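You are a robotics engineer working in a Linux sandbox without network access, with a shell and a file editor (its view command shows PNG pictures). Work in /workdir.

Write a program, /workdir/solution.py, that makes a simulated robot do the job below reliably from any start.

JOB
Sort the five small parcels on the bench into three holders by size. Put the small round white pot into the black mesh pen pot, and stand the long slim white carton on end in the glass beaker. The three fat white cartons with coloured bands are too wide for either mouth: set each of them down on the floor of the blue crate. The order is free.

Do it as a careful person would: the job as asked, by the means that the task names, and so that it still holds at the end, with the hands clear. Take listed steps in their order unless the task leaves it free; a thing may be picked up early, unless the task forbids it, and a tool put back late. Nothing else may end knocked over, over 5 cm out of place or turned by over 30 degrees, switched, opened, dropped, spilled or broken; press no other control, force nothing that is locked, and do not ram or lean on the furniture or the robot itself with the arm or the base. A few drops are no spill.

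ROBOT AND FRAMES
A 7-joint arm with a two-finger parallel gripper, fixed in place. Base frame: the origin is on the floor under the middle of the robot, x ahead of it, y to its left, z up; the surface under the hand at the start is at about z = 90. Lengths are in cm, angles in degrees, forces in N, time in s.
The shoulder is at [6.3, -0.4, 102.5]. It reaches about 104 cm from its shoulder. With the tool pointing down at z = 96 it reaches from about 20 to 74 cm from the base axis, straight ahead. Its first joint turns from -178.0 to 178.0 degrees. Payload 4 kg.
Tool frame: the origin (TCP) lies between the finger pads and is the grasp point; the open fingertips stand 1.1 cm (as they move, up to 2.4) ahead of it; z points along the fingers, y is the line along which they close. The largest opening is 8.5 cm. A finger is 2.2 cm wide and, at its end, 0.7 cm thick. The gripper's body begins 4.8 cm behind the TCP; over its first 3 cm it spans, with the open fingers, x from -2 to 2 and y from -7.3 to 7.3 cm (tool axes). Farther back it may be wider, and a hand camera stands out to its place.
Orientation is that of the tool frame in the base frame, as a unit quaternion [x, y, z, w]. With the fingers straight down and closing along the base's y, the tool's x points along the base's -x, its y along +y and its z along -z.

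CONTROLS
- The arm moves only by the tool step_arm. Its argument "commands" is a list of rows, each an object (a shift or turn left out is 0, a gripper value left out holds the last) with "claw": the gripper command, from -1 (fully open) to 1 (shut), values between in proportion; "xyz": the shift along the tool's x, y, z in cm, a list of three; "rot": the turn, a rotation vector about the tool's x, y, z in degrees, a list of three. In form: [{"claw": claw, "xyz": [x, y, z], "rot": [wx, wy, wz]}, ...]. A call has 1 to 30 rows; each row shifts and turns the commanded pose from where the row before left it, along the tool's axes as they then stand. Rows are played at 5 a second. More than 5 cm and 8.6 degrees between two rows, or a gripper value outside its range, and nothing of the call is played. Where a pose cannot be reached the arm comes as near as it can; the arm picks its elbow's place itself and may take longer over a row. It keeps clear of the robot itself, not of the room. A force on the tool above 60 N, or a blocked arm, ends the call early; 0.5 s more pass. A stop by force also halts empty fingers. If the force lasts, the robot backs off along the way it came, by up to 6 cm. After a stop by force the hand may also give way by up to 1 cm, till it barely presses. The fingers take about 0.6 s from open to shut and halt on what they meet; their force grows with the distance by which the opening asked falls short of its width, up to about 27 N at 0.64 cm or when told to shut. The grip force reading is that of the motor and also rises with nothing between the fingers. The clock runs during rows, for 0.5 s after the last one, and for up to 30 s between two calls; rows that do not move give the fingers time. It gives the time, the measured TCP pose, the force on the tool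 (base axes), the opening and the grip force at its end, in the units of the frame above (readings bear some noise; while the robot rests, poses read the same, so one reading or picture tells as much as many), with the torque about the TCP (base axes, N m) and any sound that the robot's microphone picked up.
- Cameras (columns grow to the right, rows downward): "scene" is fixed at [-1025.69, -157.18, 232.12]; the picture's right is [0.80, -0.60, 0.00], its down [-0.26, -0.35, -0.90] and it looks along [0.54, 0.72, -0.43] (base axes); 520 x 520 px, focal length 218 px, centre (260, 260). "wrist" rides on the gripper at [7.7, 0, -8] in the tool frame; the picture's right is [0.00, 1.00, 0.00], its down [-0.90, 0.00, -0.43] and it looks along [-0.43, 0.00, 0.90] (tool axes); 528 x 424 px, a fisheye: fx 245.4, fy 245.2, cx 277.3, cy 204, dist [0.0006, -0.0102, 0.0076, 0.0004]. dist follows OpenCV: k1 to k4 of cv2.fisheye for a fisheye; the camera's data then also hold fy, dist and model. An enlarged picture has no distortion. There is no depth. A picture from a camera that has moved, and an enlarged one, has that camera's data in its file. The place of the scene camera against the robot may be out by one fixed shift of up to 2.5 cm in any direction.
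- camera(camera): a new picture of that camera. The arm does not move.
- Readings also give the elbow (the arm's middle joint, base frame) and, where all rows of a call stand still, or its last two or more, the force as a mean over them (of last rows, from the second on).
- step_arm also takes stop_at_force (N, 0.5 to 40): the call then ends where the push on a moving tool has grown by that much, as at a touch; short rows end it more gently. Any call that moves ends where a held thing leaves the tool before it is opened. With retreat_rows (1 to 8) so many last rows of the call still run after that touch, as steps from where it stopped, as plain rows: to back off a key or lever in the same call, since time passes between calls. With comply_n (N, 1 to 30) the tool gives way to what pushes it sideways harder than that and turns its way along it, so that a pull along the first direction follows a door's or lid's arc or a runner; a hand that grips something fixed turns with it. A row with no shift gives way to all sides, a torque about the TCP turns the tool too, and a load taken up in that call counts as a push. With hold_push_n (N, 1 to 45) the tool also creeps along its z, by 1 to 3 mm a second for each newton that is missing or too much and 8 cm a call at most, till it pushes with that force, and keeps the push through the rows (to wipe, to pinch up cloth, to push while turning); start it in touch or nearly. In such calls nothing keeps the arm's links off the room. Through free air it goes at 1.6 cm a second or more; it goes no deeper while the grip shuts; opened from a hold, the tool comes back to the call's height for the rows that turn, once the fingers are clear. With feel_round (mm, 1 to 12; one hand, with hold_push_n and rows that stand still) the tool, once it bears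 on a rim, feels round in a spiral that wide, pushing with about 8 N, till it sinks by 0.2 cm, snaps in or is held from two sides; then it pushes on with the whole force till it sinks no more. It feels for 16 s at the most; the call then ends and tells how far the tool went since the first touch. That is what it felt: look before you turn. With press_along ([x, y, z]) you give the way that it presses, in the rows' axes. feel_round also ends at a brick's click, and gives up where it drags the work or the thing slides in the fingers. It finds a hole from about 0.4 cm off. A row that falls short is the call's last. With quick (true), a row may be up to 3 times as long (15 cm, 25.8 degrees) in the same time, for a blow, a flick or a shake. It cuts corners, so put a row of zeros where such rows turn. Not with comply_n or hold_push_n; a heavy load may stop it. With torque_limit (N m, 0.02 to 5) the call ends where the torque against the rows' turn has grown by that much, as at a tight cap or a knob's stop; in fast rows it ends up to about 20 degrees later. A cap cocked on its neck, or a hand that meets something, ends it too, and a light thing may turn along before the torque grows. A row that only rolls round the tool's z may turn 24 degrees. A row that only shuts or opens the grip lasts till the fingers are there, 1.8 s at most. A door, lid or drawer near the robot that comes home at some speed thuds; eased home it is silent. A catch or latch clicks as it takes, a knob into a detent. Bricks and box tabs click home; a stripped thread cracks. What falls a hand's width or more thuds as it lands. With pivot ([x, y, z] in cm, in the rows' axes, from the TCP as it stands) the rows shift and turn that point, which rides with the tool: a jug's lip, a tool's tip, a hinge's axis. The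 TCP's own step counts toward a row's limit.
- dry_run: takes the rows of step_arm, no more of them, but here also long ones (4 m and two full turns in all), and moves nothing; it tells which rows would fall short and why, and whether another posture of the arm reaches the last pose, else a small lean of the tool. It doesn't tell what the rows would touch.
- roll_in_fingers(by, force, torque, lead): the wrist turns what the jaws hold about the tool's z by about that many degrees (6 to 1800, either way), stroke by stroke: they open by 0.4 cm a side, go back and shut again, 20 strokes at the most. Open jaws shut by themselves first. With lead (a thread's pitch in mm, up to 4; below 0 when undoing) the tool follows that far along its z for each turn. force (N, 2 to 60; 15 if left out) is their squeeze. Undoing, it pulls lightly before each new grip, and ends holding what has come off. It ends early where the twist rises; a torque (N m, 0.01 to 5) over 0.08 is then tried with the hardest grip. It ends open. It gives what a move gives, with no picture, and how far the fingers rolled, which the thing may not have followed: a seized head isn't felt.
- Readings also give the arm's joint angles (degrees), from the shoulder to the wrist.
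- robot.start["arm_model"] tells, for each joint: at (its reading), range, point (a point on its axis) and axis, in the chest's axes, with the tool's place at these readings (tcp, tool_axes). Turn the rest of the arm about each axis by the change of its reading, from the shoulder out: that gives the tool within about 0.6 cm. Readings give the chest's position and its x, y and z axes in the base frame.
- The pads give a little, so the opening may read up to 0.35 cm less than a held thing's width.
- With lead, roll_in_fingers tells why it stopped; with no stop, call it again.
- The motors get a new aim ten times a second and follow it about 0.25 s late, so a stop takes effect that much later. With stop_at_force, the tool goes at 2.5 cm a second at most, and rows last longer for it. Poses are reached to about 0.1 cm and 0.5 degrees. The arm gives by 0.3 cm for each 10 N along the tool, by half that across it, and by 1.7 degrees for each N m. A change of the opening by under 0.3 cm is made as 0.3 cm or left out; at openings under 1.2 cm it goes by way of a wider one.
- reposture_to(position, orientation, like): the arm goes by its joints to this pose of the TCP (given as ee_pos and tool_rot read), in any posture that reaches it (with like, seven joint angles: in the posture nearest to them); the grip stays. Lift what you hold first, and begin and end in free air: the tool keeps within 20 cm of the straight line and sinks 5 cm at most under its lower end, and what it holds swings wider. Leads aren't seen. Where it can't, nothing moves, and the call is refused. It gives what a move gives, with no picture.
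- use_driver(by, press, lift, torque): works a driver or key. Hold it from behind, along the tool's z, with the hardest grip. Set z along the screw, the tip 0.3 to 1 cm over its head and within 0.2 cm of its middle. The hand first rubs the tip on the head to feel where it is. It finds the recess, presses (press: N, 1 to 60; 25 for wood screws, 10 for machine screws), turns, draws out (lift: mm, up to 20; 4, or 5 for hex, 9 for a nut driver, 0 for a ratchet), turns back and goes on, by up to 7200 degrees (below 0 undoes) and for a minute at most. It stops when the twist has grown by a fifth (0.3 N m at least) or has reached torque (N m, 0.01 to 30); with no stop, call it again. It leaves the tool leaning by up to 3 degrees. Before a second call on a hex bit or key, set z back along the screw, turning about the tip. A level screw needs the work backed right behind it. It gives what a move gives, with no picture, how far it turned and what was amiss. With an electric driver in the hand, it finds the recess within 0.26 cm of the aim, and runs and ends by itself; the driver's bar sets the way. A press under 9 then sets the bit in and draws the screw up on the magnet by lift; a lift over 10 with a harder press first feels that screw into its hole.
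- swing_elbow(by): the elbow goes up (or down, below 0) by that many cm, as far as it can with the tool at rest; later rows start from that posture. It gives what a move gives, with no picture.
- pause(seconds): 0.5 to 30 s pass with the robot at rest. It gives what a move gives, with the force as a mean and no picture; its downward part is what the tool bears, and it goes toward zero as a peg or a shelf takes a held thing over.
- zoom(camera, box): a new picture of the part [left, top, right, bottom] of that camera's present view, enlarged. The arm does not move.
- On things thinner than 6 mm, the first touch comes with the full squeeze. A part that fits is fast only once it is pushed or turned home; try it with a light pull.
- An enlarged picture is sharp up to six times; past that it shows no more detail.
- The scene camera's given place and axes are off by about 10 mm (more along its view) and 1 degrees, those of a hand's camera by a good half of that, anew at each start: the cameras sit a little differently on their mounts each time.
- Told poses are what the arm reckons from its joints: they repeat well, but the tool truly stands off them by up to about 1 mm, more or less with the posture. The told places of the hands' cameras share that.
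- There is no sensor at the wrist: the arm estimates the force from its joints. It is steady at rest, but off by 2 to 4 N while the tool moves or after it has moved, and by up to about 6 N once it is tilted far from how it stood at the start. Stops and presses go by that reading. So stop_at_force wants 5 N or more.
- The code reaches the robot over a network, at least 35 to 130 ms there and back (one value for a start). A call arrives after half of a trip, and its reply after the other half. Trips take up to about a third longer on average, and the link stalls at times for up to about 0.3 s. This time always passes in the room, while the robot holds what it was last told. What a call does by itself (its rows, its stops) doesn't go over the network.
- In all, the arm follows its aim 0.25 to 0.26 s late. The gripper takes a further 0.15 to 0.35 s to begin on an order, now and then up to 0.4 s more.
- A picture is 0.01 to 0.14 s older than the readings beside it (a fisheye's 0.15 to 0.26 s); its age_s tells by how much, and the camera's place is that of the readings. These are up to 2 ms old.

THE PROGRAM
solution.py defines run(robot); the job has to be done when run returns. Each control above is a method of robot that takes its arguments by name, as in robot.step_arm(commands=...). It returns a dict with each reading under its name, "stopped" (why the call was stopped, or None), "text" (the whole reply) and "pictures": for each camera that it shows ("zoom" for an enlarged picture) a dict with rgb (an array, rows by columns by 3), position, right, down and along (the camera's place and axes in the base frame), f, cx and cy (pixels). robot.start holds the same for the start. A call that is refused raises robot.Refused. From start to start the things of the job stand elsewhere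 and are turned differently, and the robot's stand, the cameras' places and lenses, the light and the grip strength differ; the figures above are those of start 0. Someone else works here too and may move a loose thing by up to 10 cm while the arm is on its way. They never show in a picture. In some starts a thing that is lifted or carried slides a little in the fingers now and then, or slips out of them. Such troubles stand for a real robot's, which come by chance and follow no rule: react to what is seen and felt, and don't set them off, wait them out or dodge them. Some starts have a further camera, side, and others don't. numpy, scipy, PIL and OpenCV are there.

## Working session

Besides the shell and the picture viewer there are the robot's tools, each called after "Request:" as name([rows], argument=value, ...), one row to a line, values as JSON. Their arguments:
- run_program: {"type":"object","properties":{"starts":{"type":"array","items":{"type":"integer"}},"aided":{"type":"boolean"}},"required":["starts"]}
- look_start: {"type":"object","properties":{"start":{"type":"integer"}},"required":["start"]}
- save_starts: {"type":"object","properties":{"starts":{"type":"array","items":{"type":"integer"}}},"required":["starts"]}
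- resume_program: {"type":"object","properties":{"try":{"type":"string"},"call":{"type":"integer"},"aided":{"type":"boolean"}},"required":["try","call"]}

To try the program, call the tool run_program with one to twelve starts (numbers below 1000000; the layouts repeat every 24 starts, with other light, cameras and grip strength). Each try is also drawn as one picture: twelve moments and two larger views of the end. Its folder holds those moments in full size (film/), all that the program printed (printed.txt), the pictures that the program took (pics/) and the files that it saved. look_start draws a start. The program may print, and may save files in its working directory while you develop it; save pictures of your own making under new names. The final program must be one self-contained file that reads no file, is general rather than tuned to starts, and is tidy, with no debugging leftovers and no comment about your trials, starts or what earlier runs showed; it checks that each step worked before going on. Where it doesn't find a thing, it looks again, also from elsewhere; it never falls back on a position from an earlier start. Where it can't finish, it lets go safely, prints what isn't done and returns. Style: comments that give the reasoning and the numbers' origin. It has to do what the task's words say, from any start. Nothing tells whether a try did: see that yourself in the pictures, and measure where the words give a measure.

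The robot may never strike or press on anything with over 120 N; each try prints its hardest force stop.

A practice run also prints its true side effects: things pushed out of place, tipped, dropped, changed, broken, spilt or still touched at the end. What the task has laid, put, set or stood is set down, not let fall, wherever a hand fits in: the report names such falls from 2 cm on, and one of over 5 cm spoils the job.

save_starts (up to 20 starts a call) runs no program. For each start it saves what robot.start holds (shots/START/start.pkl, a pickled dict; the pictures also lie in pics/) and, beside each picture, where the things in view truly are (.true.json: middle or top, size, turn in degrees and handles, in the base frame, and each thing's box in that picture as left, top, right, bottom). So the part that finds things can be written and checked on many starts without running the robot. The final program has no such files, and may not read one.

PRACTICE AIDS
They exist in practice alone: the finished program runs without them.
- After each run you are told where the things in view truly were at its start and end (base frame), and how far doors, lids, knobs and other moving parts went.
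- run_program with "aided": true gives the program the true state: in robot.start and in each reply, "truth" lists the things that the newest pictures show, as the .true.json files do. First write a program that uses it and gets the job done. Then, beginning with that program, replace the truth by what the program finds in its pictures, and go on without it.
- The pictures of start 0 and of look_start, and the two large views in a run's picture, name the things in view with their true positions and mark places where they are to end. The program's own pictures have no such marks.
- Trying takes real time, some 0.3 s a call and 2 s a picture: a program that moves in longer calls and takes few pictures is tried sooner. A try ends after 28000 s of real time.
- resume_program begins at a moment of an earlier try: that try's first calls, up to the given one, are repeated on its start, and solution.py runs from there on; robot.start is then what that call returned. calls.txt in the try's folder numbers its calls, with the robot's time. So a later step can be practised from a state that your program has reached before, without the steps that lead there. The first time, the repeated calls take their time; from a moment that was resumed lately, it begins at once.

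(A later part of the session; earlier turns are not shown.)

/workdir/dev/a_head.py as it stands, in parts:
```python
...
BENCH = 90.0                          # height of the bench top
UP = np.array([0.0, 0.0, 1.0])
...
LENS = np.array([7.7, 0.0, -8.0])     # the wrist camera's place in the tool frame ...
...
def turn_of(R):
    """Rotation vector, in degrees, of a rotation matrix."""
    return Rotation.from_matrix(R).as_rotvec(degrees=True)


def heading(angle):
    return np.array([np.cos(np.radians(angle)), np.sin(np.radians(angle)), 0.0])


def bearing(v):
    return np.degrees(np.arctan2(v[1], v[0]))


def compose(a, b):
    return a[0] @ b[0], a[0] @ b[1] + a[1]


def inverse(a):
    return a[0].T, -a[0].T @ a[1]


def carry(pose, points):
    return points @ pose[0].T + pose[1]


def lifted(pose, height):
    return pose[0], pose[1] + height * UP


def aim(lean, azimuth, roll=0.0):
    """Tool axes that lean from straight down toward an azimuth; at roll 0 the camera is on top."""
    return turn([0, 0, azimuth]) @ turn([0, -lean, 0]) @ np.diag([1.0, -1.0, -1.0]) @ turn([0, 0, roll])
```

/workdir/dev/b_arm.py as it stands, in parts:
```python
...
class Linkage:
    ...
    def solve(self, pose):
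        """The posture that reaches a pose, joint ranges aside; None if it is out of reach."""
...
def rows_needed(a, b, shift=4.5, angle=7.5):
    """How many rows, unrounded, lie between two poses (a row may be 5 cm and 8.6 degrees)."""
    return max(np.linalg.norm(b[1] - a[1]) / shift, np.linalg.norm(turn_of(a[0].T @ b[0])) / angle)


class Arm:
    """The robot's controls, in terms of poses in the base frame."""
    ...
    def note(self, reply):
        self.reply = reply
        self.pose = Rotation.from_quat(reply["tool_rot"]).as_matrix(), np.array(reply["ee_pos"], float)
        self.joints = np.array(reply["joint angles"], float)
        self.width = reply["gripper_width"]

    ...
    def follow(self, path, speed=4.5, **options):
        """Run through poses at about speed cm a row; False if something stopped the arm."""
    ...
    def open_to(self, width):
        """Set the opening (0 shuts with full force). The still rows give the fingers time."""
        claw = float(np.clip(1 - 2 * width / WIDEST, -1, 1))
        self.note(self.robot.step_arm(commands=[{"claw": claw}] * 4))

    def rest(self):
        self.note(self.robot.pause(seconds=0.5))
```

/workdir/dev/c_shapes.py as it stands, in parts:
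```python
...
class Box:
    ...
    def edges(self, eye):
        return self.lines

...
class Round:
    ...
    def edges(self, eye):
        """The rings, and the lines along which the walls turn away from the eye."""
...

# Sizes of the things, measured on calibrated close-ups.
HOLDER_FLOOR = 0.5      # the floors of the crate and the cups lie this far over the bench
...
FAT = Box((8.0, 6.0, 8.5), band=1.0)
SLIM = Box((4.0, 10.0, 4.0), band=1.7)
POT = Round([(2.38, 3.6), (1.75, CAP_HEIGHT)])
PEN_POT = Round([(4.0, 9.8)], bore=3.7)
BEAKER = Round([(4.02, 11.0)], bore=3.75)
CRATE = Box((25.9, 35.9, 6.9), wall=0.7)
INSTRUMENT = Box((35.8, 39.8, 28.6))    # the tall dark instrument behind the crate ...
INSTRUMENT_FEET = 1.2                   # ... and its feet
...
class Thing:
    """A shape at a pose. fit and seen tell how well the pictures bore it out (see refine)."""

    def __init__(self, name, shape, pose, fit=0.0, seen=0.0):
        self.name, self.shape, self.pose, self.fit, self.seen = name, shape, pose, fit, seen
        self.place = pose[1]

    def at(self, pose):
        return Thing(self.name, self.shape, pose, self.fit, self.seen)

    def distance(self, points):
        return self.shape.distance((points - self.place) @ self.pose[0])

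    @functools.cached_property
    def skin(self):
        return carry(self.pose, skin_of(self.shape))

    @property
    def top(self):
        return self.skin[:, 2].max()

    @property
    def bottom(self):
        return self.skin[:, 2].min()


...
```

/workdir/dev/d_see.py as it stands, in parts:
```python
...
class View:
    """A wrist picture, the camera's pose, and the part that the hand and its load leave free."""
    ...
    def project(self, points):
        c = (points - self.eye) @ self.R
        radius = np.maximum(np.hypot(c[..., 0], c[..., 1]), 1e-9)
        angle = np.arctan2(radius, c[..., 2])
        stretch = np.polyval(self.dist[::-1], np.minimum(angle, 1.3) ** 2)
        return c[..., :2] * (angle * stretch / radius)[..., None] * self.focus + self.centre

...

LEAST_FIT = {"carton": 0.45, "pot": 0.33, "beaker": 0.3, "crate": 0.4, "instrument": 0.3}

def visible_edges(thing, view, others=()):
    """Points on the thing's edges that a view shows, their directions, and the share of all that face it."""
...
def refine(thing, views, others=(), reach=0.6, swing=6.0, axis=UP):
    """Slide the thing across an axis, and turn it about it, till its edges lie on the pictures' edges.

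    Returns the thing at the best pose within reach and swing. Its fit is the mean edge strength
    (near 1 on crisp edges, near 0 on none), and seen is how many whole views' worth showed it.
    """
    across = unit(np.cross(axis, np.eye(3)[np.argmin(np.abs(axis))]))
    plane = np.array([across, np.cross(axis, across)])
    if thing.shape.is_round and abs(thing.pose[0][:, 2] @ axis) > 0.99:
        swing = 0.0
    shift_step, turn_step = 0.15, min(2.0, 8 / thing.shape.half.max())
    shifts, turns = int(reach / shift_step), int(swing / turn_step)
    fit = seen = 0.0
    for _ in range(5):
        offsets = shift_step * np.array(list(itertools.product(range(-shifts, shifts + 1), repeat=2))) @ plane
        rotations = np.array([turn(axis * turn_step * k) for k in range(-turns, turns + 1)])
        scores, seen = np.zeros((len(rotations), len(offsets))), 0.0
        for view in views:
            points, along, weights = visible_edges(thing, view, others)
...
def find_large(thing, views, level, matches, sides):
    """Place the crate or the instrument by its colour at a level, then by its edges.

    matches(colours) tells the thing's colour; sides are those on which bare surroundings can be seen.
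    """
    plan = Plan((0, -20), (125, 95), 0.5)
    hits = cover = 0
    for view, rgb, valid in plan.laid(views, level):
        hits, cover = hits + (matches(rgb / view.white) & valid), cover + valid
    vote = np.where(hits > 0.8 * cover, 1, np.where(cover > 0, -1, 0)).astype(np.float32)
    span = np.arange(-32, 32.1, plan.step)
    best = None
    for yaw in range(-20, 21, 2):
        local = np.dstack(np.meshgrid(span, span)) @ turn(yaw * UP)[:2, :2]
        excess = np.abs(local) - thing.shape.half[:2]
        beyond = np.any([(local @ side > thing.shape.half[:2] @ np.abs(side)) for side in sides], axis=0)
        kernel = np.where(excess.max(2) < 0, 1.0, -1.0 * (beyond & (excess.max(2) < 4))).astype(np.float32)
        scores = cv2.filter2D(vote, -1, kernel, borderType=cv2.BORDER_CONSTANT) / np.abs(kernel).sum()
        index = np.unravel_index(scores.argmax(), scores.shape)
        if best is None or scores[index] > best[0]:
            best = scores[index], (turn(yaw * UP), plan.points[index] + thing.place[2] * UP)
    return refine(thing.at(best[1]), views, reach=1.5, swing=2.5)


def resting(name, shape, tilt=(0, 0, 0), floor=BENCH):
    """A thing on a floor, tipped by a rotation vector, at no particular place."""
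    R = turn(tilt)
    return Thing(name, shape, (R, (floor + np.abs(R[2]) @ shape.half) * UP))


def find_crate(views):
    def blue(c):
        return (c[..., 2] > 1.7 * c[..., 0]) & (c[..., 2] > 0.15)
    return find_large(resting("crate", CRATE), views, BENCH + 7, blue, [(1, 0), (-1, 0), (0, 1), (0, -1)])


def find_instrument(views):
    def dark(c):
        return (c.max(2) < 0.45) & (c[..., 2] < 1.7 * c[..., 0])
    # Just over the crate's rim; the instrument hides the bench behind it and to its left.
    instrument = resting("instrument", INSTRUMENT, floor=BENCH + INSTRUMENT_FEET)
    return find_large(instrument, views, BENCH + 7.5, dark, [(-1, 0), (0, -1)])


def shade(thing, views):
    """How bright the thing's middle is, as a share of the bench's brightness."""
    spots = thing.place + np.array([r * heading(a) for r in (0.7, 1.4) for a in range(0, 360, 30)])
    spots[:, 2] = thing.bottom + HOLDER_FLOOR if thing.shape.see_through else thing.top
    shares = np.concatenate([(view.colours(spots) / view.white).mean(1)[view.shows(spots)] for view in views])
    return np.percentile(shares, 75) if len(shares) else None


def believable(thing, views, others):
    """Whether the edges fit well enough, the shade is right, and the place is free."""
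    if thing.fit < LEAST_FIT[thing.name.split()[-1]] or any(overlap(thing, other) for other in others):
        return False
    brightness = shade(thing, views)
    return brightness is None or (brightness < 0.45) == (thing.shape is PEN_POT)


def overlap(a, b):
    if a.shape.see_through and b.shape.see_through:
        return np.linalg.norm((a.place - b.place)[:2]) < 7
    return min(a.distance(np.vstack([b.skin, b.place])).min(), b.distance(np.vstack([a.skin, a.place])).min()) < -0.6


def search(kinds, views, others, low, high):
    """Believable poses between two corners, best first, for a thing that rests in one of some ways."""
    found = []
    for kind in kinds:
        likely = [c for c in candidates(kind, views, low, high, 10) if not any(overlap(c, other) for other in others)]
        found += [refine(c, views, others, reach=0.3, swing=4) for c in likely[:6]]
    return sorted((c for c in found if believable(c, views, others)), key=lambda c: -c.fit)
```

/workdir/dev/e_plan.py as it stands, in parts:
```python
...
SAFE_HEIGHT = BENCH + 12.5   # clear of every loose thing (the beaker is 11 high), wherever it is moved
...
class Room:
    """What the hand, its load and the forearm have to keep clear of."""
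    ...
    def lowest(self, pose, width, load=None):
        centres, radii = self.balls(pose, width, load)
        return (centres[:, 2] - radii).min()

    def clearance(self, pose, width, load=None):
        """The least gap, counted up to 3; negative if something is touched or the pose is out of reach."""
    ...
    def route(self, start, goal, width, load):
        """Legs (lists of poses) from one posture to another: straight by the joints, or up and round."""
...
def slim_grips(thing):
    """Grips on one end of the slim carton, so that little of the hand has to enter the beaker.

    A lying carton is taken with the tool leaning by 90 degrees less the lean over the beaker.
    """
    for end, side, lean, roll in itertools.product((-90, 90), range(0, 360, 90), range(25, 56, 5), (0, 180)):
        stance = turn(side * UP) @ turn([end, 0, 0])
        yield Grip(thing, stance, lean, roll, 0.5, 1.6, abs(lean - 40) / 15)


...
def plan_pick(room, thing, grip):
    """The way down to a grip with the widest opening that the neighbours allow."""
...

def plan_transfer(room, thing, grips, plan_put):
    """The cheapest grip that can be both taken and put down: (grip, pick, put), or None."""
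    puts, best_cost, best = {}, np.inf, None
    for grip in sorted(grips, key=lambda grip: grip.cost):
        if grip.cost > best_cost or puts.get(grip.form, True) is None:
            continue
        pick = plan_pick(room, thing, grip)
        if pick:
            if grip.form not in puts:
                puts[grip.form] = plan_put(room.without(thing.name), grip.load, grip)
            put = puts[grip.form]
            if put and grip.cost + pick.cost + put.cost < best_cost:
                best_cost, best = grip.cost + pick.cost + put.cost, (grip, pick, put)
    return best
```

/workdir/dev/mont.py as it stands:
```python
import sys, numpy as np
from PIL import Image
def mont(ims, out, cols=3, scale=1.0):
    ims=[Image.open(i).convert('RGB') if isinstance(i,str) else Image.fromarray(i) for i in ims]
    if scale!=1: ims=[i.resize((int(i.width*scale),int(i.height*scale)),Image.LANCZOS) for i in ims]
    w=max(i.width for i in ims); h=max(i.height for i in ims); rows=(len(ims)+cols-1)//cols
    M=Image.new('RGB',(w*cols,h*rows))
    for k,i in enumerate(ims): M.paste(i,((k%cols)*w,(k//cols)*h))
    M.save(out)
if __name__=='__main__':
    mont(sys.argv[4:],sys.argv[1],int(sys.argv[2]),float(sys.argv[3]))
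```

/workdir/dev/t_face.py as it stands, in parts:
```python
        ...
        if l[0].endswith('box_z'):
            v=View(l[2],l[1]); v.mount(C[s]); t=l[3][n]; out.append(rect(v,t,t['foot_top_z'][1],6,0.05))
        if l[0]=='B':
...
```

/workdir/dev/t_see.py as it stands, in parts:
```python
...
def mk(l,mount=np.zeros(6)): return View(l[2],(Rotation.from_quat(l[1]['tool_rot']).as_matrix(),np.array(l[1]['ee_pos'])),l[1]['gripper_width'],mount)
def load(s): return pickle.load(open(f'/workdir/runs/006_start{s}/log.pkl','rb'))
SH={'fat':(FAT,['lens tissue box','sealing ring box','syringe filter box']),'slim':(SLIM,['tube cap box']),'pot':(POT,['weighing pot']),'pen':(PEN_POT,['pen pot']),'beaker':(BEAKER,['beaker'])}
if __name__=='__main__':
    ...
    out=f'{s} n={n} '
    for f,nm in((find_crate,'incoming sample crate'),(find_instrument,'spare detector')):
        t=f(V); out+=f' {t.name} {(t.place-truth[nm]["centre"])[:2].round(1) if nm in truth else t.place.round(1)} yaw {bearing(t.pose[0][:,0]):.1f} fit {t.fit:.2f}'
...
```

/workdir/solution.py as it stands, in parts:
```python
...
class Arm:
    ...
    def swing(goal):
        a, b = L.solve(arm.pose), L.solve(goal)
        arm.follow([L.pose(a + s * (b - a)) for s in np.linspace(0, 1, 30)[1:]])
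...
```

View /workdir/start0/pics/000_wrist.png

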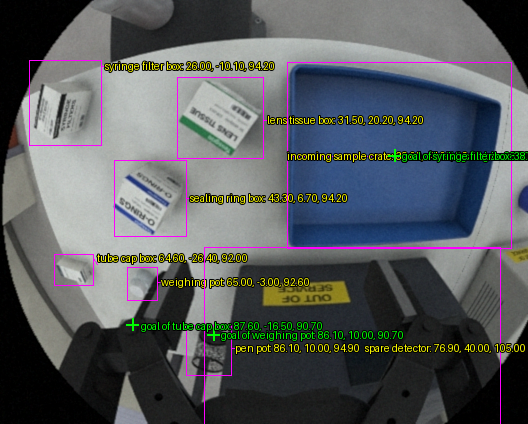

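```bash
cd /workdir && python3 - <<'E'
import re
p='dev/d_see.py'; s=open(p).read()
s=s.replace('LEAST_FIT = {"carton": 0.45, "pot": 0.33, "beaker": 0.3, "crate": 0.4, "instrument": 0.3}',
'''# Halfway between the fit of a thing in its true place and that of chance edges.
LEAST_FIT = {FAT: 0.45, SLIM: 0.48, POT: 0.34, PEN_POT: 0.5, BEAKER: 0.36, CRATE: 0.3, INSTRUMENT: 0.2}''')
s=s.replace('LEAST_FIT[thing.name.split()[-1]]','LEAST_FIT[thing.shape]')
s=s.replace('''    brightness = shade(thing, views)
''','''    brightness = None if thing.shape is CRATE else shade(thing, views)
''')
s=s.replace('''def overlap(a, b):
    if a.shape.see_through and b.shape.see_through:
        return np.linalg.norm((a.place - b.place)[:2]) < 7
''','''def overlap(a, b):
    """Whether two things claim the same room; a cup claims its inside too."""
    if (a.shape.see_through or b.shape.see_through) and np.linalg.norm((a.place - b.place)[:2]) < 5.5:
        return True
''')
s=s.replace('''        found += [refine(c, views, others, reach=0.3, swing=4) for c in likely[:6]]
''','''        found += [refine(on_floor(c, others), views, others, reach=0.45, swing=4) for c in likely[:6]]
''')
s=s.replace('''def search(kinds''','''def inside(thing, holder):
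    local = carry(inverse(holder.pose), thing.place)
    return bool((np.abs(local[:2]) < holder.shape.half[:2]).all())


def on_floor(thing, others):
    """The thing at the height of what it rests on: the bench, or a holder's floor."""
    held = any(inside(thing, other) for other in others if other.shape in (CRATE, PEN_POT, BEAKER))
    return thing.at(lifted(thing.pose, BENCH + held * HOLDER_FLOOR - thing.bottom))


def search(kinds''')
open(p,'w').write(s)
p='dev/e_plan.py'; s=open(p).read()
s=s.replace('''def plan_transfer(room, thing, grips, plan_put):
    """The cheapest grip that can be both taken and put down: (grip, pick, put), or None."""
    puts, best_cost, best = {}, np.inf, None
''','''Transfer = collections.namedtuple("Transfer", "cost grip pick plan_put")


def plan_transfer(room, thing, grips, plan_put, puts=None):
    """The cheapest grip that can be both taken and put down, or None. puts keeps plans by form of grip."""
    puts, best_cost, best = {} if puts is None else puts, np.inf, None
''')
s=s.replace('''                best_cost, best = grip.cost + pick.cost + put.cost, (grip, pick, put)
''','''                best_cost = grip.cost + pick.cost + put.cost
                best = Transfer(best_cost, grip, pick, plan_put)
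''')
open(p,'w').write(s)
E
cat > dev/f_job.py <<'E'


# ---------------------------------------------------------------- the job

FAT_NAMES = ["first fat carton", "second fat carton", "third fat carton"]
SHAPES = {"pen pot": PEN_POT, **dict.fromkeys(FAT_NAMES, FAT), "beaker": BEAKER, "slim carton": SLIM, "pot": POT}
GOALS = {**dict.fromkeys(FAT_NAMES, "crate"), "pot": "pen pot", "slim carton": "beaker"}
# The other ways in which a parcel can come to rest after a fall, as turns from the usual one.
TIPPED = {FAT: [(180, 0, 0), (90, 0, 0), (0, 90, 0)], SLIM: [(0, 90, 0), (90, 0, 0)], POT: [(180, 0, 0), (90, 0, 0)]}
WORK_AREA = (12, -42), (104, 80)
# Viewpoints (TCP, lean, azimuth) that cover the bench within reach and keep off the instrument's corner of it.
SURVEY = [((33, 0, 127), 22, 0), ((29, 26, 128), 28, 48), ((48, 12, 127), 30, 10),
          ((71, 0, 125), 38, 0), ((54, -14, 121), 25, -15), ((30, -10, 118), 15, -20)]
GUARD = 10.0     # N; the force reading wanders by up to 6 N while the arm moves
MOVED = 0.8      # a thing found this far from its place in the map has been moved, not misjudged


class Trouble(Exception):
    """A step did not work. The job takes stock and tries again."""


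class Job:
    def __init__(self, robot):
        self.robot, self.arm = robot, Arm(robot)
        self.linkage = self.arm.linkage
        self.mount = np.zeros(6)
        self.things = {}          # the map: all that stands on the bench or in the crate
        self.missing = {}         # things to be looked for, and where each was last
        self.in_cups = set()
        self.landmarks = []       # places where things were seen, so known to be bench
        self.load = self.transfer = None

    # ------------------------------------------------------------ moving

    @property
    def room(self):
        return Room(self.linkage, self.things.values())

    def posture(self):
        q = self.linkage.solve(self.arm.pose)
        if q is None:
            return self.arm.joints[[0, 1, 3, 4, 5, 6]]
        q[5] += 360 * round((self.arm.joints[6] - q[5]) / 360)
        return q

    def move(self, path, speed=4.5, **options):
        """Follow a path; False if the arm was stopped. Losing the load is trouble at once."""
        arrived = self.arm.follow(path, speed, **options)
        if not arrived:
            self.arm.rest()
        self.check_load()
        return arrived

    def check_load(self):
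        if self.load and self.arm.width < self.transfer.grip.width - 1.0:
            lost, self.load = self.load, None
            self.missing[lost.name] = carry(self.arm.pose, lost.place)
            raise Trouble(f"the {lost.name} slipped out")

    def travel(self, pose):
        """Go to a pose in free air."""
        if rows_needed(self.arm.pose, pose) < 0.6:
            legs = [[pose]]
        else:
            legs = self.room.route(self.posture(), self.linkage.solve(pose), self.arm.width, self.load)
        if not legs:
            raise Trouble("there is no free way")
        for leg in legs:
            if not self.move(leg, 3.0 if self.load else 4.5):
                raise Trouble(f"the arm was stopped on its way ({self.arm.reply['stopped']})")

    def lower(self, pose):
        """Go down to a pose, giving up at a touch; returns how far above it the hand ended."""
        self.move([pose], 0.5, stop_at_force=GUARD)
        return self.arm.pose[1][2] - pose[1][2]

    def rise(self):
        """Straight up to the safe height, or as near it as the arm reaches."""
        need = SAFE_HEIGHT - self.room.lowest(self.arm.pose, self.arm.width, self.load)
        for height in np.arange(need, 0.2, -0.5):
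            pose = lifted(self.arm.pose, height)
            if self.linkage.posture(pose) is not None:
                if not self.move([lifted(self.arm.pose, min(height, 1.0)), pose], 1.5):
                    raise Trouble(f"the arm was stopped while rising ({self.arm.reply['stopped']})")
                return

    # ------------------------------------------------------------ looking

    def look(self):
        self.arm.rest()           # a picture is up to 0.26 s older than the readings
        self.check_load()
        picture = self.robot.camera(camera="wrist")["pictures"]["wrist"]
        view = View(picture, self.arm.pose, self.arm.width, self.mount)
        if self.load:
            self.gauge_load(view)
            view = View(picture, self.arm.pose, self.arm.width, self.mount, self.carried())
        return view

    def carried(self):
        return self.load.at(compose(self.arm.pose, self.load.pose))

    def gauge_load(self, view):
        """Find how the load sits between the pads, where it can slide and swing."""
        axis = self.arm.pose[0][:, 1]
        seen = refine(self.carried(), [view], reach=0.45, swing=6, axis=axis)
        slid = refine(self.carried(), [view], reach=1.8, swing=30, axis=axis)
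        best = slid if slid.fit > seen.fit + 0.08 else seen
        if best.fit > 0.3:
            self.load = best.at(compose(inverse(self.arm.pose), best.pose))

    def look_down(self, spot, height):
        """A view from as nearly straight above a spot as the arm can get."""
        azimuth = bearing(spot - self.linkage.shoulder)
        room = self.room
        for back, aside, lean in itertools.product((0, 3, 6, 12, 20), (0, -25, 25), (25, 15, 35, 5, 45)):
            R = aim(lean, azimuth + aside)
            pose = R, np.append(spot[:2], BENCH + height) - back * heading(azimuth + aside) - R @ LENS
            if (self.linkage.posture(pose) is not None and room.clearance(pose, self.arm.width, self.load) > 1.5
                    and room.lowest(pose, self.arm.width, self.load) > SAFE_HEIGHT):
                self.travel(pose)
                break
        return self.look()

    def others(self, name):
        return [thing for thing in self.things.values() if thing.name != name]

    def calibrate(self):
        """Look over the whole bench for the first time, and find the camera's place from those views."""
        start = self.robot.start
        views = [View(start["pictures"]["wrist"], self.arm.pose, self.arm.width)]
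        # A quarter turn from the other views: without it a shift of the camera and one of the bench look alike.
        pose = aim(0, 0, 90 if self.arm.joints[6] < 0 else -90), np.array([38.0, 6.0, 122.0])
        like = np.insert(self.linkage.solve(pose), 2, 0.0)
        self.arm.note(self.robot.reposture_to(position=pose[1].tolist(), like=like.tolist(),
                                              orientation=Rotation.from_matrix(pose[0]).as_quat().tolist()))
        views += [self.look()] + self.survey()
        self.mount, support = calibrate(views)
        for attempt in (1, 2):
            if support < 60:
                views += self.survey(attempt)
                self.mount, support = calibrate(views)
        return views

    def survey(self, attempt=0):
        """Views of the whole bench; each further attempt looks from somewhat different places."""
        views = []
        for place, lean, azimuth in SURVEY:
            shift = 4 * min(attempt, 1) * heading(150 + 60 * (attempt % 3))
            self.travel((aim(lean, azimuth, 25 * ((attempt + 1) % 3 - 1)), place + shift))
            views.append(self.look())
        return views

    def chart(self, views):
        """Check the whole map against a survey, and add to it what is missing."""
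        for name, find in (("instrument", find_instrument), ("crate", find_crate)):
            known = name in self.things and refine(self.things[name], views, self.others(name))
            thing = known if known and known.fit > LEAST_FIT[known.shape] else find(views)
            if thing.fit > LEAST_FIT[thing.shape]:
                self.things[name] = thing
                self.missing.pop(name, None)
        self.track(views, [name for name in self.things if name in SHAPES])
        wanted = [name for name in SHAPES if name not in self.things and name not in self.in_cups]
        for name in wanted:
            self.seek(name, views, *WORK_AREA, tipped=bool(self.landmarks))
        self.landmarks += [thing.place for thing in self.things.values()]

    def seek(self, name, views, low, high, tipped=True):
        """Put a thing on the map at the place between two corners that suits it best, if any does."""
        shape = SHAPES[name]
        kinds = [resting(name, shape, tilt) for tilt in [(0, 0, 0)] + tipped * TIPPED.get(shape, [])]
        found = search(kinds, views, self.others(name), low, high)
        if found:
            self.things[name] = found[0]
            self.missing.pop(name, None)
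        return bool(found)

    def track(self, views, names):
        """Bring things up to date that the views show. Those that are gone become missing."""
        for name in names:
            old = self.things[name]
            new = refine(old, views, self.others(name))
            if new.seen < 0.4:
                continue
            if new.fit < 0.8 * old.fit and name in SHAPES:
                # A thing that was moved a little can still lie on some of its old edges.
                kind = old.at((old.pose[0], old.place * UP))
                rivals = search([kind], views, self.others(name), old.place - 9, old.place + 9)
                new = max([new] + [r for r in rivals if r.fit > new.fit + 0.08 and r.seen > 0.4], key=lambda t: t.fit)
            if believable(new, views, []):
                self.things[name] = new
            else:
                self.missing[name] = self.things.pop(name).place

    def check_round(self, name):
        """Look at a thing and its neighbours; False if the plan for it has to be made anew."""
        spot = self.things[name].place
        near = {n: t for n, t in self.things.items() if n != "instrument" and np.linalg.norm((t.place - spot)[:2]) < 20}
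        self.track([self.look()], near)
        return not self.missing and all(np.linalg.norm(self.things[n].place - t.place) < MOVED for n, t in near.items())

    def find_missing(self):
        """Look for each missing thing round its last place, then over the whole bench."""
        for name, place in list(self.missing.items()):
            if name in SHAPES:
                across = heading(bearing(place - self.linkage.shoulder) + 90)
                views = [self.look_down(place + side * across, 36) for side in (7, -7)]
                self.track(views, [n for n, t in self.things.items() if n in SHAPES and np.linalg.norm(t.place - place) < 20])
                self.seek(name, views, place - 20, place + 20)
        for name in ("pot", "slim carton"):
            if name in self.missing and GOALS[name] in self.things and not self.load and self.is_in_cup(name):
                self.in_cups.add(name)
                del self.missing[name]
        for attempt in range(3):
            if self.missing:
                self.chart(self.survey(attempt))
        if self.missing:
            print("Not found:", ", ".join(self.missing))
            self.missing.clear()

    def is_in_cup(self, name):
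        """Look into the parcel's cup from above."""
        cup = GOALS[name]
        views = [self.look_down(self.things[cup].place, 27)]
        floor = BENCH + HOLDER_FLOOR
        stand = resting(name, SHAPES[name], (90, 0, 0) if name == "slim carton" else (0, 0, 0), floor)
        stand = stand.at((stand.pose[0], stand.place + self.things[cup].place * [1, 1, 0]))
        found = refine(stand, views, reach=1.2, swing=45)
        self.last = found, shade(found, views)
        return True

    # ------------------------------------------------------------ handling

    def is_done(self, name):
        if GOALS[name] != "crate":
            return name in self.in_cups
        return name in self.things and "crate" in self.things and inside(self.things[name], self.things["crate"])

    def put_planner(self, name):
        """Plans the putting down of a load in its holder, wherever that then stands."""
        plan = plan_crate if GOALS[name] == "crate" else plan_cup
        return lambda room, load, grip: plan(room, load, grip, self.things[GOALS[name]])

    def choose(self):
        """The easiest transfer among those left; fat cartons go first, since that clears the bench."""
        ready = [n for n in GOALS if not self.is_done(n) and n in self.things and GOALS[n] in self.things]
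        for shape, grips in ((FAT, level_grips), (POT, pot_grips), (SLIM, slim_grips)):
            plans = [plan_transfer(self.room, self.things[n], grips(self.things[n]), self.put_planner(n))
                     for n in ready if SHAPES[n] is shape]
            if any(plans):
                return min(filter(None, plans), key=lambda plan: plan.cost)
        return None

    def fetch(self, transfer):
        """Take the thing up, looking at it again from each stage of the way down."""
        grip, pick = transfer.grip, transfer.pick
        name = grip.load.name
        self.arm.open_to(pick.opening)
        self.travel(pick.hover)
        for stage in ("high", "low"):
            if not self.check_round(name):
                raise Trouble(f"things near the {name} were moved")
            pick = plan_pick(self.room, self.things[name], grip)
            if not pick:
                raise Trouble(f"there is no room for the fingers at the {name}")
            if abs(pick.opening - self.arm.width) > 0.3:
                self.arm.open_to(pick.opening)
            ready = lifted(pick.pose, self.things[name].top + 1.5 - self.room.lowest(pick.pose, pick.opening))
            if self.lower(ready) > 0.5:
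                raise Trouble(f"the hand met something over the {name}")
        if self.lower(pick.pose) > 0.4:
            raise Trouble(f"the fingers met something at the {name}")
        self.arm.open_to(0)
        if abs(self.arm.width - grip.width) > 0.6:
            self.arm.open_to(pick.opening)
            raise Trouble(f"the fingers missed the {name}")
        thing = self.things.pop(name)
        self.load, self.transfer = grip.load, transfer
        self.rise()

    def deliver(self):
        """Carry the load to its place, look again at both, and set it down."""
        name, grip = self.load.name, self.transfer.grip
        self.look()
        for _ in range(4):
            put = self.transfer.plan_put(self.room, self.load, grip)
            if not put:
                raise Trouble(f"there is no way to put the {name} down")
            if rows_needed(self.arm.pose, put.hover) < 0.4 and _:
                break
            self.travel(put.hover)
            if not self.check_round(GOALS[name]):
                raise Trouble(f"things near the {GOALS[name]} were moved")
        self.travel(put.hover)
        short = self.lower(put.pose)
        if short > 0.5:
            raise Trouble(f"the {name} met something on its way down")
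        placed = self.carried()
        self.load = None
        self.arm.open_to(put.opening)
        self.rise()
        if GOALS[name] == "crate":
            self.things[name] = on_floor(placed, self.others(name))
            self.track([self.look()], [name])
        elif self.is_in_cup(name):
            self.in_cups.add(name)
        else:
            self.missing[name] = placed.place

    def work(self):
        self.chart(self.calibrate())
        self.missing = {name: None for name in [*SHAPES, "crate", "instrument"] if name not in self.things}
        for attempt in (1, 2):
            if self.missing:
                self.chart(self.survey(attempt))
        self.missing.clear()
        for _ in range(30):
            try:
                self.rise()
                if self.missing:
                    self.find_missing()
                elif self.load:
                    self.deliver()
                else:
                    transfer = self.choose()
                    if not transfer:
                        return
                    self.fetch(transfer)
            except Trouble as trouble:
                print(f"Trying again: {trouble}.")


def run(robot):
    job = Job(robot)
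    job.work()
    left = [name for name in GOALS if not job.is_done(name)]
    print("Not done: " + ", ".join(left) if left else "All five parcels are sorted.")
E
cat > dev/z_log.py <<'E'


# ================= development harness =================
import pickle, time
np.set_printoptions(precision=2, suppress=True, linewidth=200)
_TN = {'lens tissue box': FAT, 'sealing ring box': FAT, 'syringe filter box': FAT, 'tube cap box': SLIM, 'weighing pot': POT, 'pen pot': PEN_POT, 'beaker': BEAKER, 'incoming sample crate': CRATE, 'spare detector': INSTRUMENT}
_LOG = []; _TRUTH = {}
class _Spy:
    def __init__(s, r): s.r = r; s.start = r.start; s.Refused = r.Refused; s.t = 0
    def __getattr__(s, k):
        f = getattr(s.r, k)
        def g(**a):
            o = f(**a); s.t = o.get('t', s.t)
            for t in o.get('truth', []):
                if 'centre' in t:
                    old = _TRUTH.get(t['name'])
                    if old and t['name'] in _TN and np.linalg.norm(np.subtract(old['centre'], t['centre'])) > .15 and not (_JOB.load and _JOB.load.shape is _TN[t['name']]):
                        print('      TRUTH', t['name'], old['centre'], old.get('yaw'), '->', t['centre'], t.get('yaw'), t.get('foot_top_z'))
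                    _TRUTH[t['name']] = t
            if k == 'camera': s.pic = o['pictures']['wrist']
            if o.get('stopped'): print('      STOP', k, o['stopped'][:150], o.get('ee_pos'), o.get('force'), o.get('gripper_width'))
            for line in o.get('text', '').split('\n'):
                if 'sound' in line.lower() or 'hear' in line.lower(): print('      SOUND', line[:150])
            return o
        return g
def _err(t):
    c = [np.array(v['centre']) for k, v in _TRUTH.items() if _TN.get(k) is t.shape]
    return min((t.place - x for x in c), key=np.linalg.norm) if c else None
def _wrap(name, after):
    f = getattr(Job, name)
    def g(self, *a, **k):
        before = dict(self.things); t0 = time.time()
        r = f(self, *a, **k); after(self, r, a, before, time.time() - t0); return r
    setattr(Job, name, g)
def _map(self, r, a, before, dt):
    for n in before:
        if n not in self.things: print('   gone', n)
    for n, t in self.things.items():
        if before.get(n) is not t: print(f'   {n}: {t.place} fit {t.fit:.2f} seen {t.seen:.1f} err {_err(t)} up {t.pose[0][2]}')
def _look(self, v, a, before, dt):
    _LOG.append(dict(t=self.robot.t, pic=self.robot.pic, pose=self.arm.pose, width=self.arm.width, joints=self.arm.joints, mount=self.mount, truth=dict(_TRUTH),
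                     things={n: t.pose for n, t in self.things.items()}, load=self.load and (self.load.name, self.load.pose, self.transfer.grip.load.pose)))
    print(f'  look {len(_LOG) - 1} t={self.robot.t:.0f} at {self.arm.pose[1]} j {self.arm.joints.round()} w {self.arm.width}')
def _gauge(self, r, a, before, dt):
    n = self.transfer.grip.load.pose
    print(f'   load fit {self.load.fit:.2f} seen {self.load.seen:.2f} shift {self.load.place - n[1]} turn {turn_of(self.load.pose[0] @ n[0].T)} err {_err(self.carried())}')
_wrap('track', _map); _wrap('seek', _map); _wrap('look', _look); _wrap('gauge_load', _gauge)
_wrap('chart', lambda s, r, a, b, dt: print('  chart %.1fs' % dt, [(n, t.place, round(t.fit, 2), _err(t)) for n, t in s.things.items() if n in ('crate', 'instrument')]))
_wrap('calibrate', lambda s, r, a, b, dt: print('mount', s.mount, len(r)))
_wrap('choose', lambda s, r, a, b, dt: print('CHOOSE %.1fs' % dt, r and (r.grip.load.name, [float(x) for x in r.grip.form], round(r.cost, 1), r.pick.opening)))
_wrap('lower', lambda s, r, a, b, dt: print(f'  lower to {a[0][1]} short {r:.2f} off {s.arm.pose[1] - a[0][1]} F {s.arm.reply["force"]}'))
_wrap('is_in_cup', lambda s, r, a, b, dt: print('  in cup', a, r, s.last[0].fit, s.last[0].seen, _err(s.last[0]), s.last[1]))
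_open = Arm.open_to
def _o(self, w):
    held = _JOB._held if hasattr(_JOB, '_held') else None
    _open(self, w); print(f'  open_to {w:.2f} -> {self.width} f {self.reply["finger_force"]}')
Arm.open_to = _o
_init = Job.__init__
def _i(self, robot):
    global _JOB; _JOB = self; _init(self, robot)
Job.__init__ = _i
_run = run
def run(robot):
    spy = _Spy(robot)
    try: _run(spy)
    finally:
        print('end t', spy.t); pickle.dump(_LOG, open('log.pkl', 'wb'))
E
cat > dev/mk.sh <<'E'
cd /workdir; cat dev/a_head.py dev/b_arm.py dev/c_shapes.py dev/d_see.py dev/e_plan.py dev/f_job.py $1 > solution.py; python3 -c "import ast;ast.parse(open('solution.py').read())"
E
sh dev/mk.sh dev/z_log.py
export OMP_NUM_THREADS=1 OPENBLAS_NUM_THREADS=1
cat > dev/t_chart.py <<'E'
import sys,time,pickle
exec(open('/workdir/dev/t_see.py').read().split("if __name__")[0])
for f in('e_plan','f_job'): exec(open(f'/workdir/dev/{f}.py').read())
class R: start=pickle.load(open('/workdir/shots/0/start.pkl','rb'))
TN = {'lens tissue box': FAT, 'sealing ring box': FAT, 'syringe filter box': FAT, 'tube cap box': SLIM, 'weighing pot': POT, 'pen pot': PEN_POT, 'beaker': BEAKER, 'incoming sample crate': CRATE, 'spare detector': INSTRUMENT}
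for s in map(int,sys.argv[1:]):
    log=load(s); truth=log[-1][3]; V=[mk(l) for l in log if l[0] in('start','R1','A','B','C','D','E','F')]
    calibrate(V); j=Job(R); t0=time.time(); j.chart(V)
    def err(t):
        c=[np.array(v['centre']) for k,v in truth.items() if TN.get(k) is t.shape]
        return min(np.linalg.norm((t.place-x)[:2]) for x in c) if c else -1
    print(s,len(j.things),' '.join(f'{n[:5]} {t.fit:.2f}/{err(t):.1f}/{shade(t,V) or 0:.2f}' for n,t in j.things.items()),'%.0fs'%(time.time()-t0))
E
python3 dev/t_chart.py 24 25 26 27 28 29 & python3 dev/t_chart.py 30 31 32 33 34 35 > /tmp/b.txt; wait; cat /tmp/b.txt
```

```text
24 9 instr 0.36/1.5/0.00 crate 0.74/0.8/0.57 pen p 0.82/0.5/0.18 first 0.72/0.3/1.07 secon 0.72/0.3/1.15 third 0.64/0.2/0.96 beake 0.52/0.4/0.76 slim  0.62/0.3/1.11 pot 0.52/0.4/1.09 12s
25 9 instr 0.47/0.8/0.00 crate 0.70/0.5/0.52 pen p 0.85/0.2/0.26 first 0.75/0.2/1.15 secon 0.73/0.2/1.13 third 0.67/0.1/1.08 beake 0.64/0.2/0.90 slim  0.71/0.2/1.16 pot 0.39/0.2/1.13 13s
26 9 instr 0.30/0.9/0.00 crate 0.73/0.4/0.47 pen p 0.79/0.3/0.21 first 0.75/0.2/1.05 secon 0.71/0.2/1.07 third 0.69/0.2/1.11 beake 0.67/0.3/0.80 slim  0.74/0.2/1.11 pot 0.61/0.2/1.12 12s
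27 9 instr 0.70/0.3/0.00 crate 0.68/0.2/0.57 pen p 0.78/0.2/0.26 first 0.74/0.2/1.20 secon 0.71/0.3/1.21 third 0.55/0.2/1.15 beake 0.67/0.1/0.95 slim  0.69/0.1/1.21 pot 0.51/0.1/1.13 12s
28 9 instr 0.25/2.9/0.47 crate 0.73/0.8/0.55 pen p 0.90/0.2/0.23 first 0.74/0.2/1.11 secon 0.72/0.3/1.13 third 0.64/0.2/1.07 beake 0.64/0.1/0.79 slim  0.69/0.3/1.19 pot 0.65/0.2/1.14 12s
29 9 instr 0.79/0.3/0.00 crate 0.76/0.6/0.56 pen p 0.88/0.3/0.26 first 0.70/0.3/1.10 secon 0.69/0.2/1.05 third 0.69/0.3/1.12 beake 0.67/0.2/0.88 slim  0.64/0.3/1.17 pot 0.62/0.3/1.16 12s
30 9 instr 0.36/1.4/0.00 crate 0.75/0.3/0.60 pen p 0.86/0.2/0.30 first 0.86/0.2/1.21 secon 0.79/0.2/1.14 third 0.66/0.2/1.13 beake 0.68/0.3/0.92 slim  0.82/0.2/1.17 pot 0.67/0.2/1.18 12s
31 8 crate 0.78/0.4/0.54 pen p 0.91/0.2/0.29 first 0.82/0.2/1.13 secon 0.80/0.2/1.09 third 0.76/0.2/1.03 beake 0.59/0.4/0.80 slim  0.78/0.2/1.13 pot 0.56/0.2/1.08 12s
32 9 instr 0.35/-1.0/0.00 crate 0.74/0.5/0.58 pen p 0.85/0.1/0.24 first 0.79/0.1/1.12 secon 0.77/0.0/1.07 third 0.71/0.0/1.14 beake 0.70/0.0/0.94 slim  0.79/0.0/1.14 pot 0.60/0.0/1.14 13s
33 9 instr 0.35/2.0/0.00 crate 0.82/0.1/0.58 pen p 0.90/0.4/0.32 first 0.76/0.3/1.16 secon 0.74/0.3/1.10 third 0.74/0.3/1.09 beake 0.69/0.3/0.74 slim  0.81/0.4/1.15 pot 0.69/0.4/1.12 12s
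34 9 instr 0.21/4.5/0.00 crate 0.75/0.6/0.49 pen p 0.88/0.4/0.17 first 0.88/0.3/1.27 secon 0.86/0.2/1.15 third 0.80/0.3/1.19 beake 0.67/0.5/0.82 slim  0.78/0.3/1.23 pot 0.72/0.3/1.21 13s
35 9 instr 0.50/-1.0/0.00 crate 0.65/0.2/0.58 pen p 0.77/0.3/0.32 first 0.75/0.1/1.29 secon 0.69/0.2/1.19 third 0.64/0.2/1.15 beake 0.56/0.2/0.92 slim  0.67/0.2/1.22 pot 0.57/0.2/1.25 13s
```

```bash
cd /workdir && export OMP_NUM_THREADS=1 OPENBLAS_NUM_THREADS=1 && cat > dev/t_inst.py <<'E'
import sys,time,pickle
exec(open('/workdir/dev/t_see.py').read().split("if __name__")[0])
exec(open('/workdir/dev/mont.py').read().split("if __name__")[0])
s=int(sys.argv[1])
log=load(s); truth=log[-1][3]; V=[mk(l) for l in log if l[0] in('start','R1','A','B','C','D','E','F')]
calibrate(V); t=find_instrument(V); c=find_crate(V)
print(truth['spare detector'], t.place, bearing(t.pose[0][:,0]), t.fit)
print(truth['incoming sample crate'], c.place, bearing(c.pose[0][:,0]), c.fit)
tt=t.at((np.eye(3),np.array([*truth['spare detector']['centre'][:2],t.place[2]])))
ims=[]
for v in V[:6]:
    im=(255*(v.rgb/255.)**.6).astype(np.uint8).copy()
    for th,col in((t,(255,0,0)),(tt,(0,255,0)),(c,(255,255,0))):
        for u in v.project(visible_edges(th,v)[0]): cv2.circle(im,tuple(int(round(x)) for x in u),1,col,-1)
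    ims.append(im)
cv2.imwrite('/tmp/o.png',np.vstack([np.hstack(ims[:3]),np.hstack(ims[3:])])[...,::-1])
E
python3 dev/t_inst.py 34
```

```text
{'name': 'spare detector', 'centre': [81.9, 45.0, 105.0], 'size': [40.0, 36.3, 30.0], 'yaw': -90.0, 'tilt': 0, 'foot_top_z': [90.0, 120.0]} [ 86.3      44.19584 105.5    ] -1.7263919597989956 0.20875724915211671
{'name': 'incoming sample crate', 'centre': [43.0, 36.4, 93.5], 'size': [36.0, 26.0, 7.0], 'yaw': -90.0, 'tilt': 0, 'foot_top_z': [90.0, 97.0]} [43.57296 36.46944 93.45   ] -0.21677994428969358 0.7477006314575969
```

View /tmp/o.png

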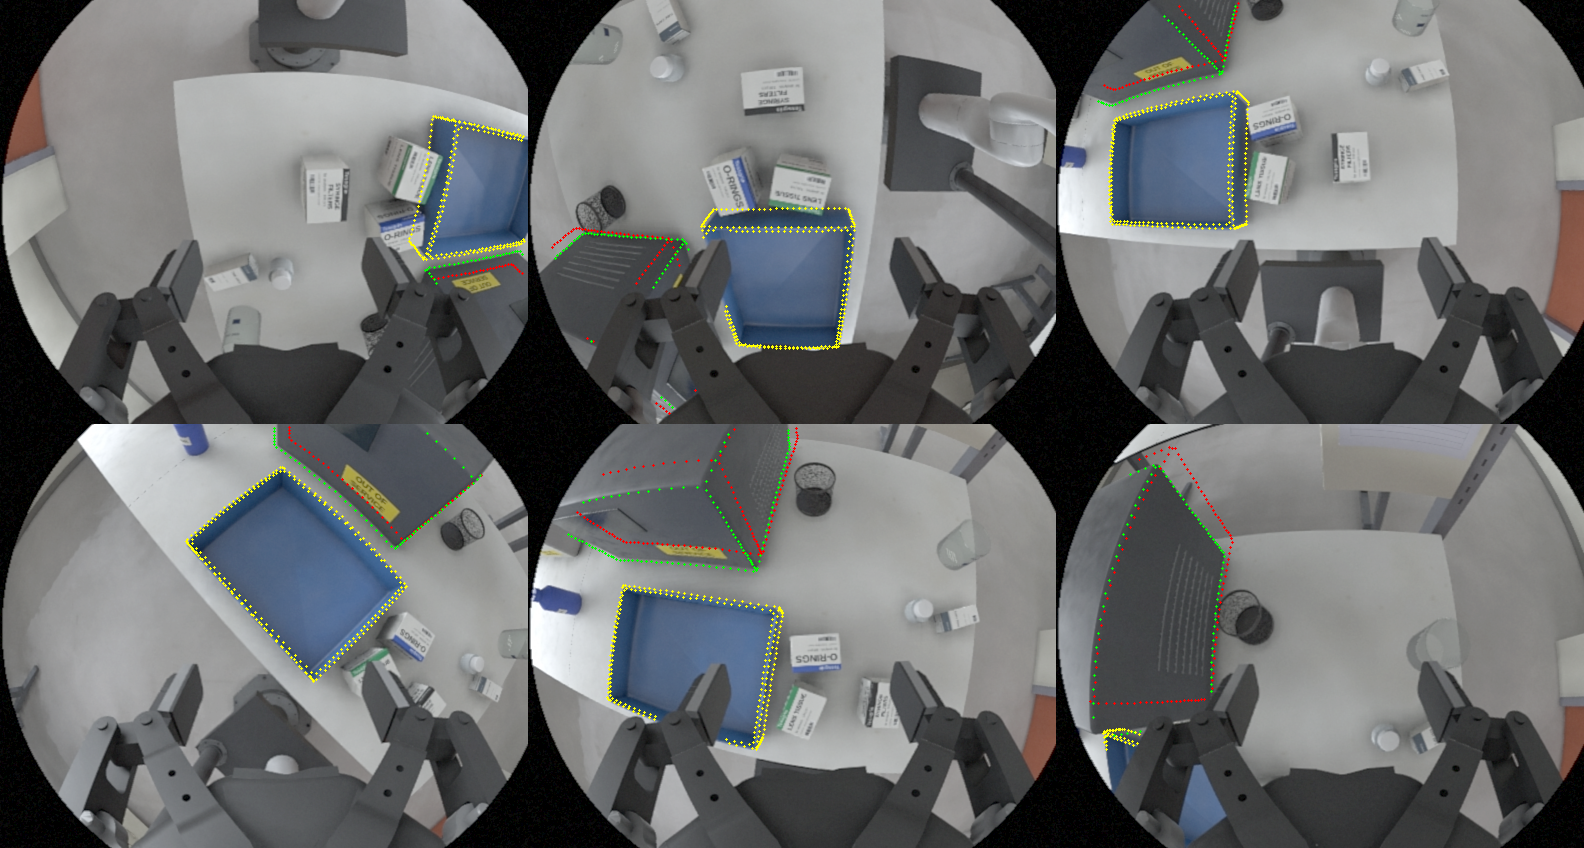

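```bash
cd /workdir && export OMP_NUM_THREADS=1 OPENBLAS_NUM_THREADS=1 && python3 - <<'E'
p='dev/d_see.py'; s=open(p).read()
s=s.replace("shift_step, turn_step = 0.15, min(2.0, 8 / thing.shape.half.max())","shift_step, turn_step = max(0.15, reach / 20), min(2.0, 12 / thing.shape.half.max())")
s=s.replace("    return refine(thing.at(best[1]), views, reach=1.5, swing=2.5)","    return refine(refine(thing.at(best[1]), views, reach=5, swing=4), views, swing=1.5)")
s=s.replace("""        return (c.max(2) < 0.45) & (c[..., 2] < 1.7 * c[..., 0])""","""        return (c[..., 2] < 0.6) & (c[..., 2] < 1.7 * c[..., 0])     # its yellow label too""")
open(p,'w').write(s)
E
sed -i "s/for n,t in j.things.items()),'%.0fs'/for n,t in j.things.items() if n in('crate','instrument')),'%.0fs'/" dev/t_chart.py
python3 dev/t_chart.py 24 25 26 27 28 29 & python3 dev/t_chart.py 30 31 32 33 34 35 > /tmp/b.txt; wait; cat /tmp/b.txt
```

```text
24 9 instr 0.71/0.6/0.00 crate 0.74/0.8/0.57 15s
25 9 instr 0.70/0.2/0.00 crate 0.70/0.5/0.52 15s
26 9 instr 0.30/1.8/0.00 crate 0.73/0.4/0.47 15s
27 9 instr 0.73/0.4/0.00 crate 0.68/0.2/0.57 13s
28 9 instr 0.74/0.2/0.46 crate 0.73/0.8/0.55 14s
29 9 instr 0.80/0.3/0.00 crate 0.76/0.6/0.56 14s
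30 9 instr 0.75/0.2/0.00 crate 0.75/0.3/0.60 14s
31 9 instr 0.76/0.3/0.00 crate 0.78/0.4/0.54 15s
32 9 instr 0.79/-1.0/0.00 crate 0.74/0.5/0.58 15s
33 9 instr 0.83/0.2/0.00 crate 0.82/0.1/0.58 14s
34 9 instr 0.78/0.6/0.00 crate 0.75/0.6/0.49 14s
35 9 instr 0.69/-1.0/0.00 crate 0.65/0.2/0.58 14s
```

```bash
cd /workdir && export OMP_NUM_THREADS=1 OPENBLAS_NUM_THREADS=1 && grep -n "reach=5\|yellow label" dev/d_see.py; python3 dev/t_inst.py 26
```

```text
277:    return refine(refine(thing.at(best[1]), views, reach=5, swing=4), views, swing=1.5)
294:        return (c[..., 2] < 0.6) & (c[..., 2] < 1.7 * c[..., 0])     # its yellow label too
{'name': 'spare detector', 'centre': [81.9, 50.0, 105.0], 'size': [40.0, 36.3, 30.0], 'yaw': -90.0, 'tilt': 0, 'foot_top_z': [90.0, 120.0]} [ 80.39896  49.04896 105.5    ] 7.3467336683417095 0.29691794407545197
{'name': 'incoming sample crate', 'centre': [43.0, 59.8, 93.5], 'size': [36.0, 26.0, 7.0], 'yaw': -90.0, 'tilt': 0, 'foot_top_z': [90.0, 97.0]} [43.25   60.1284 93.45  ] -0.08664066852367687 0.7282990057188922
```

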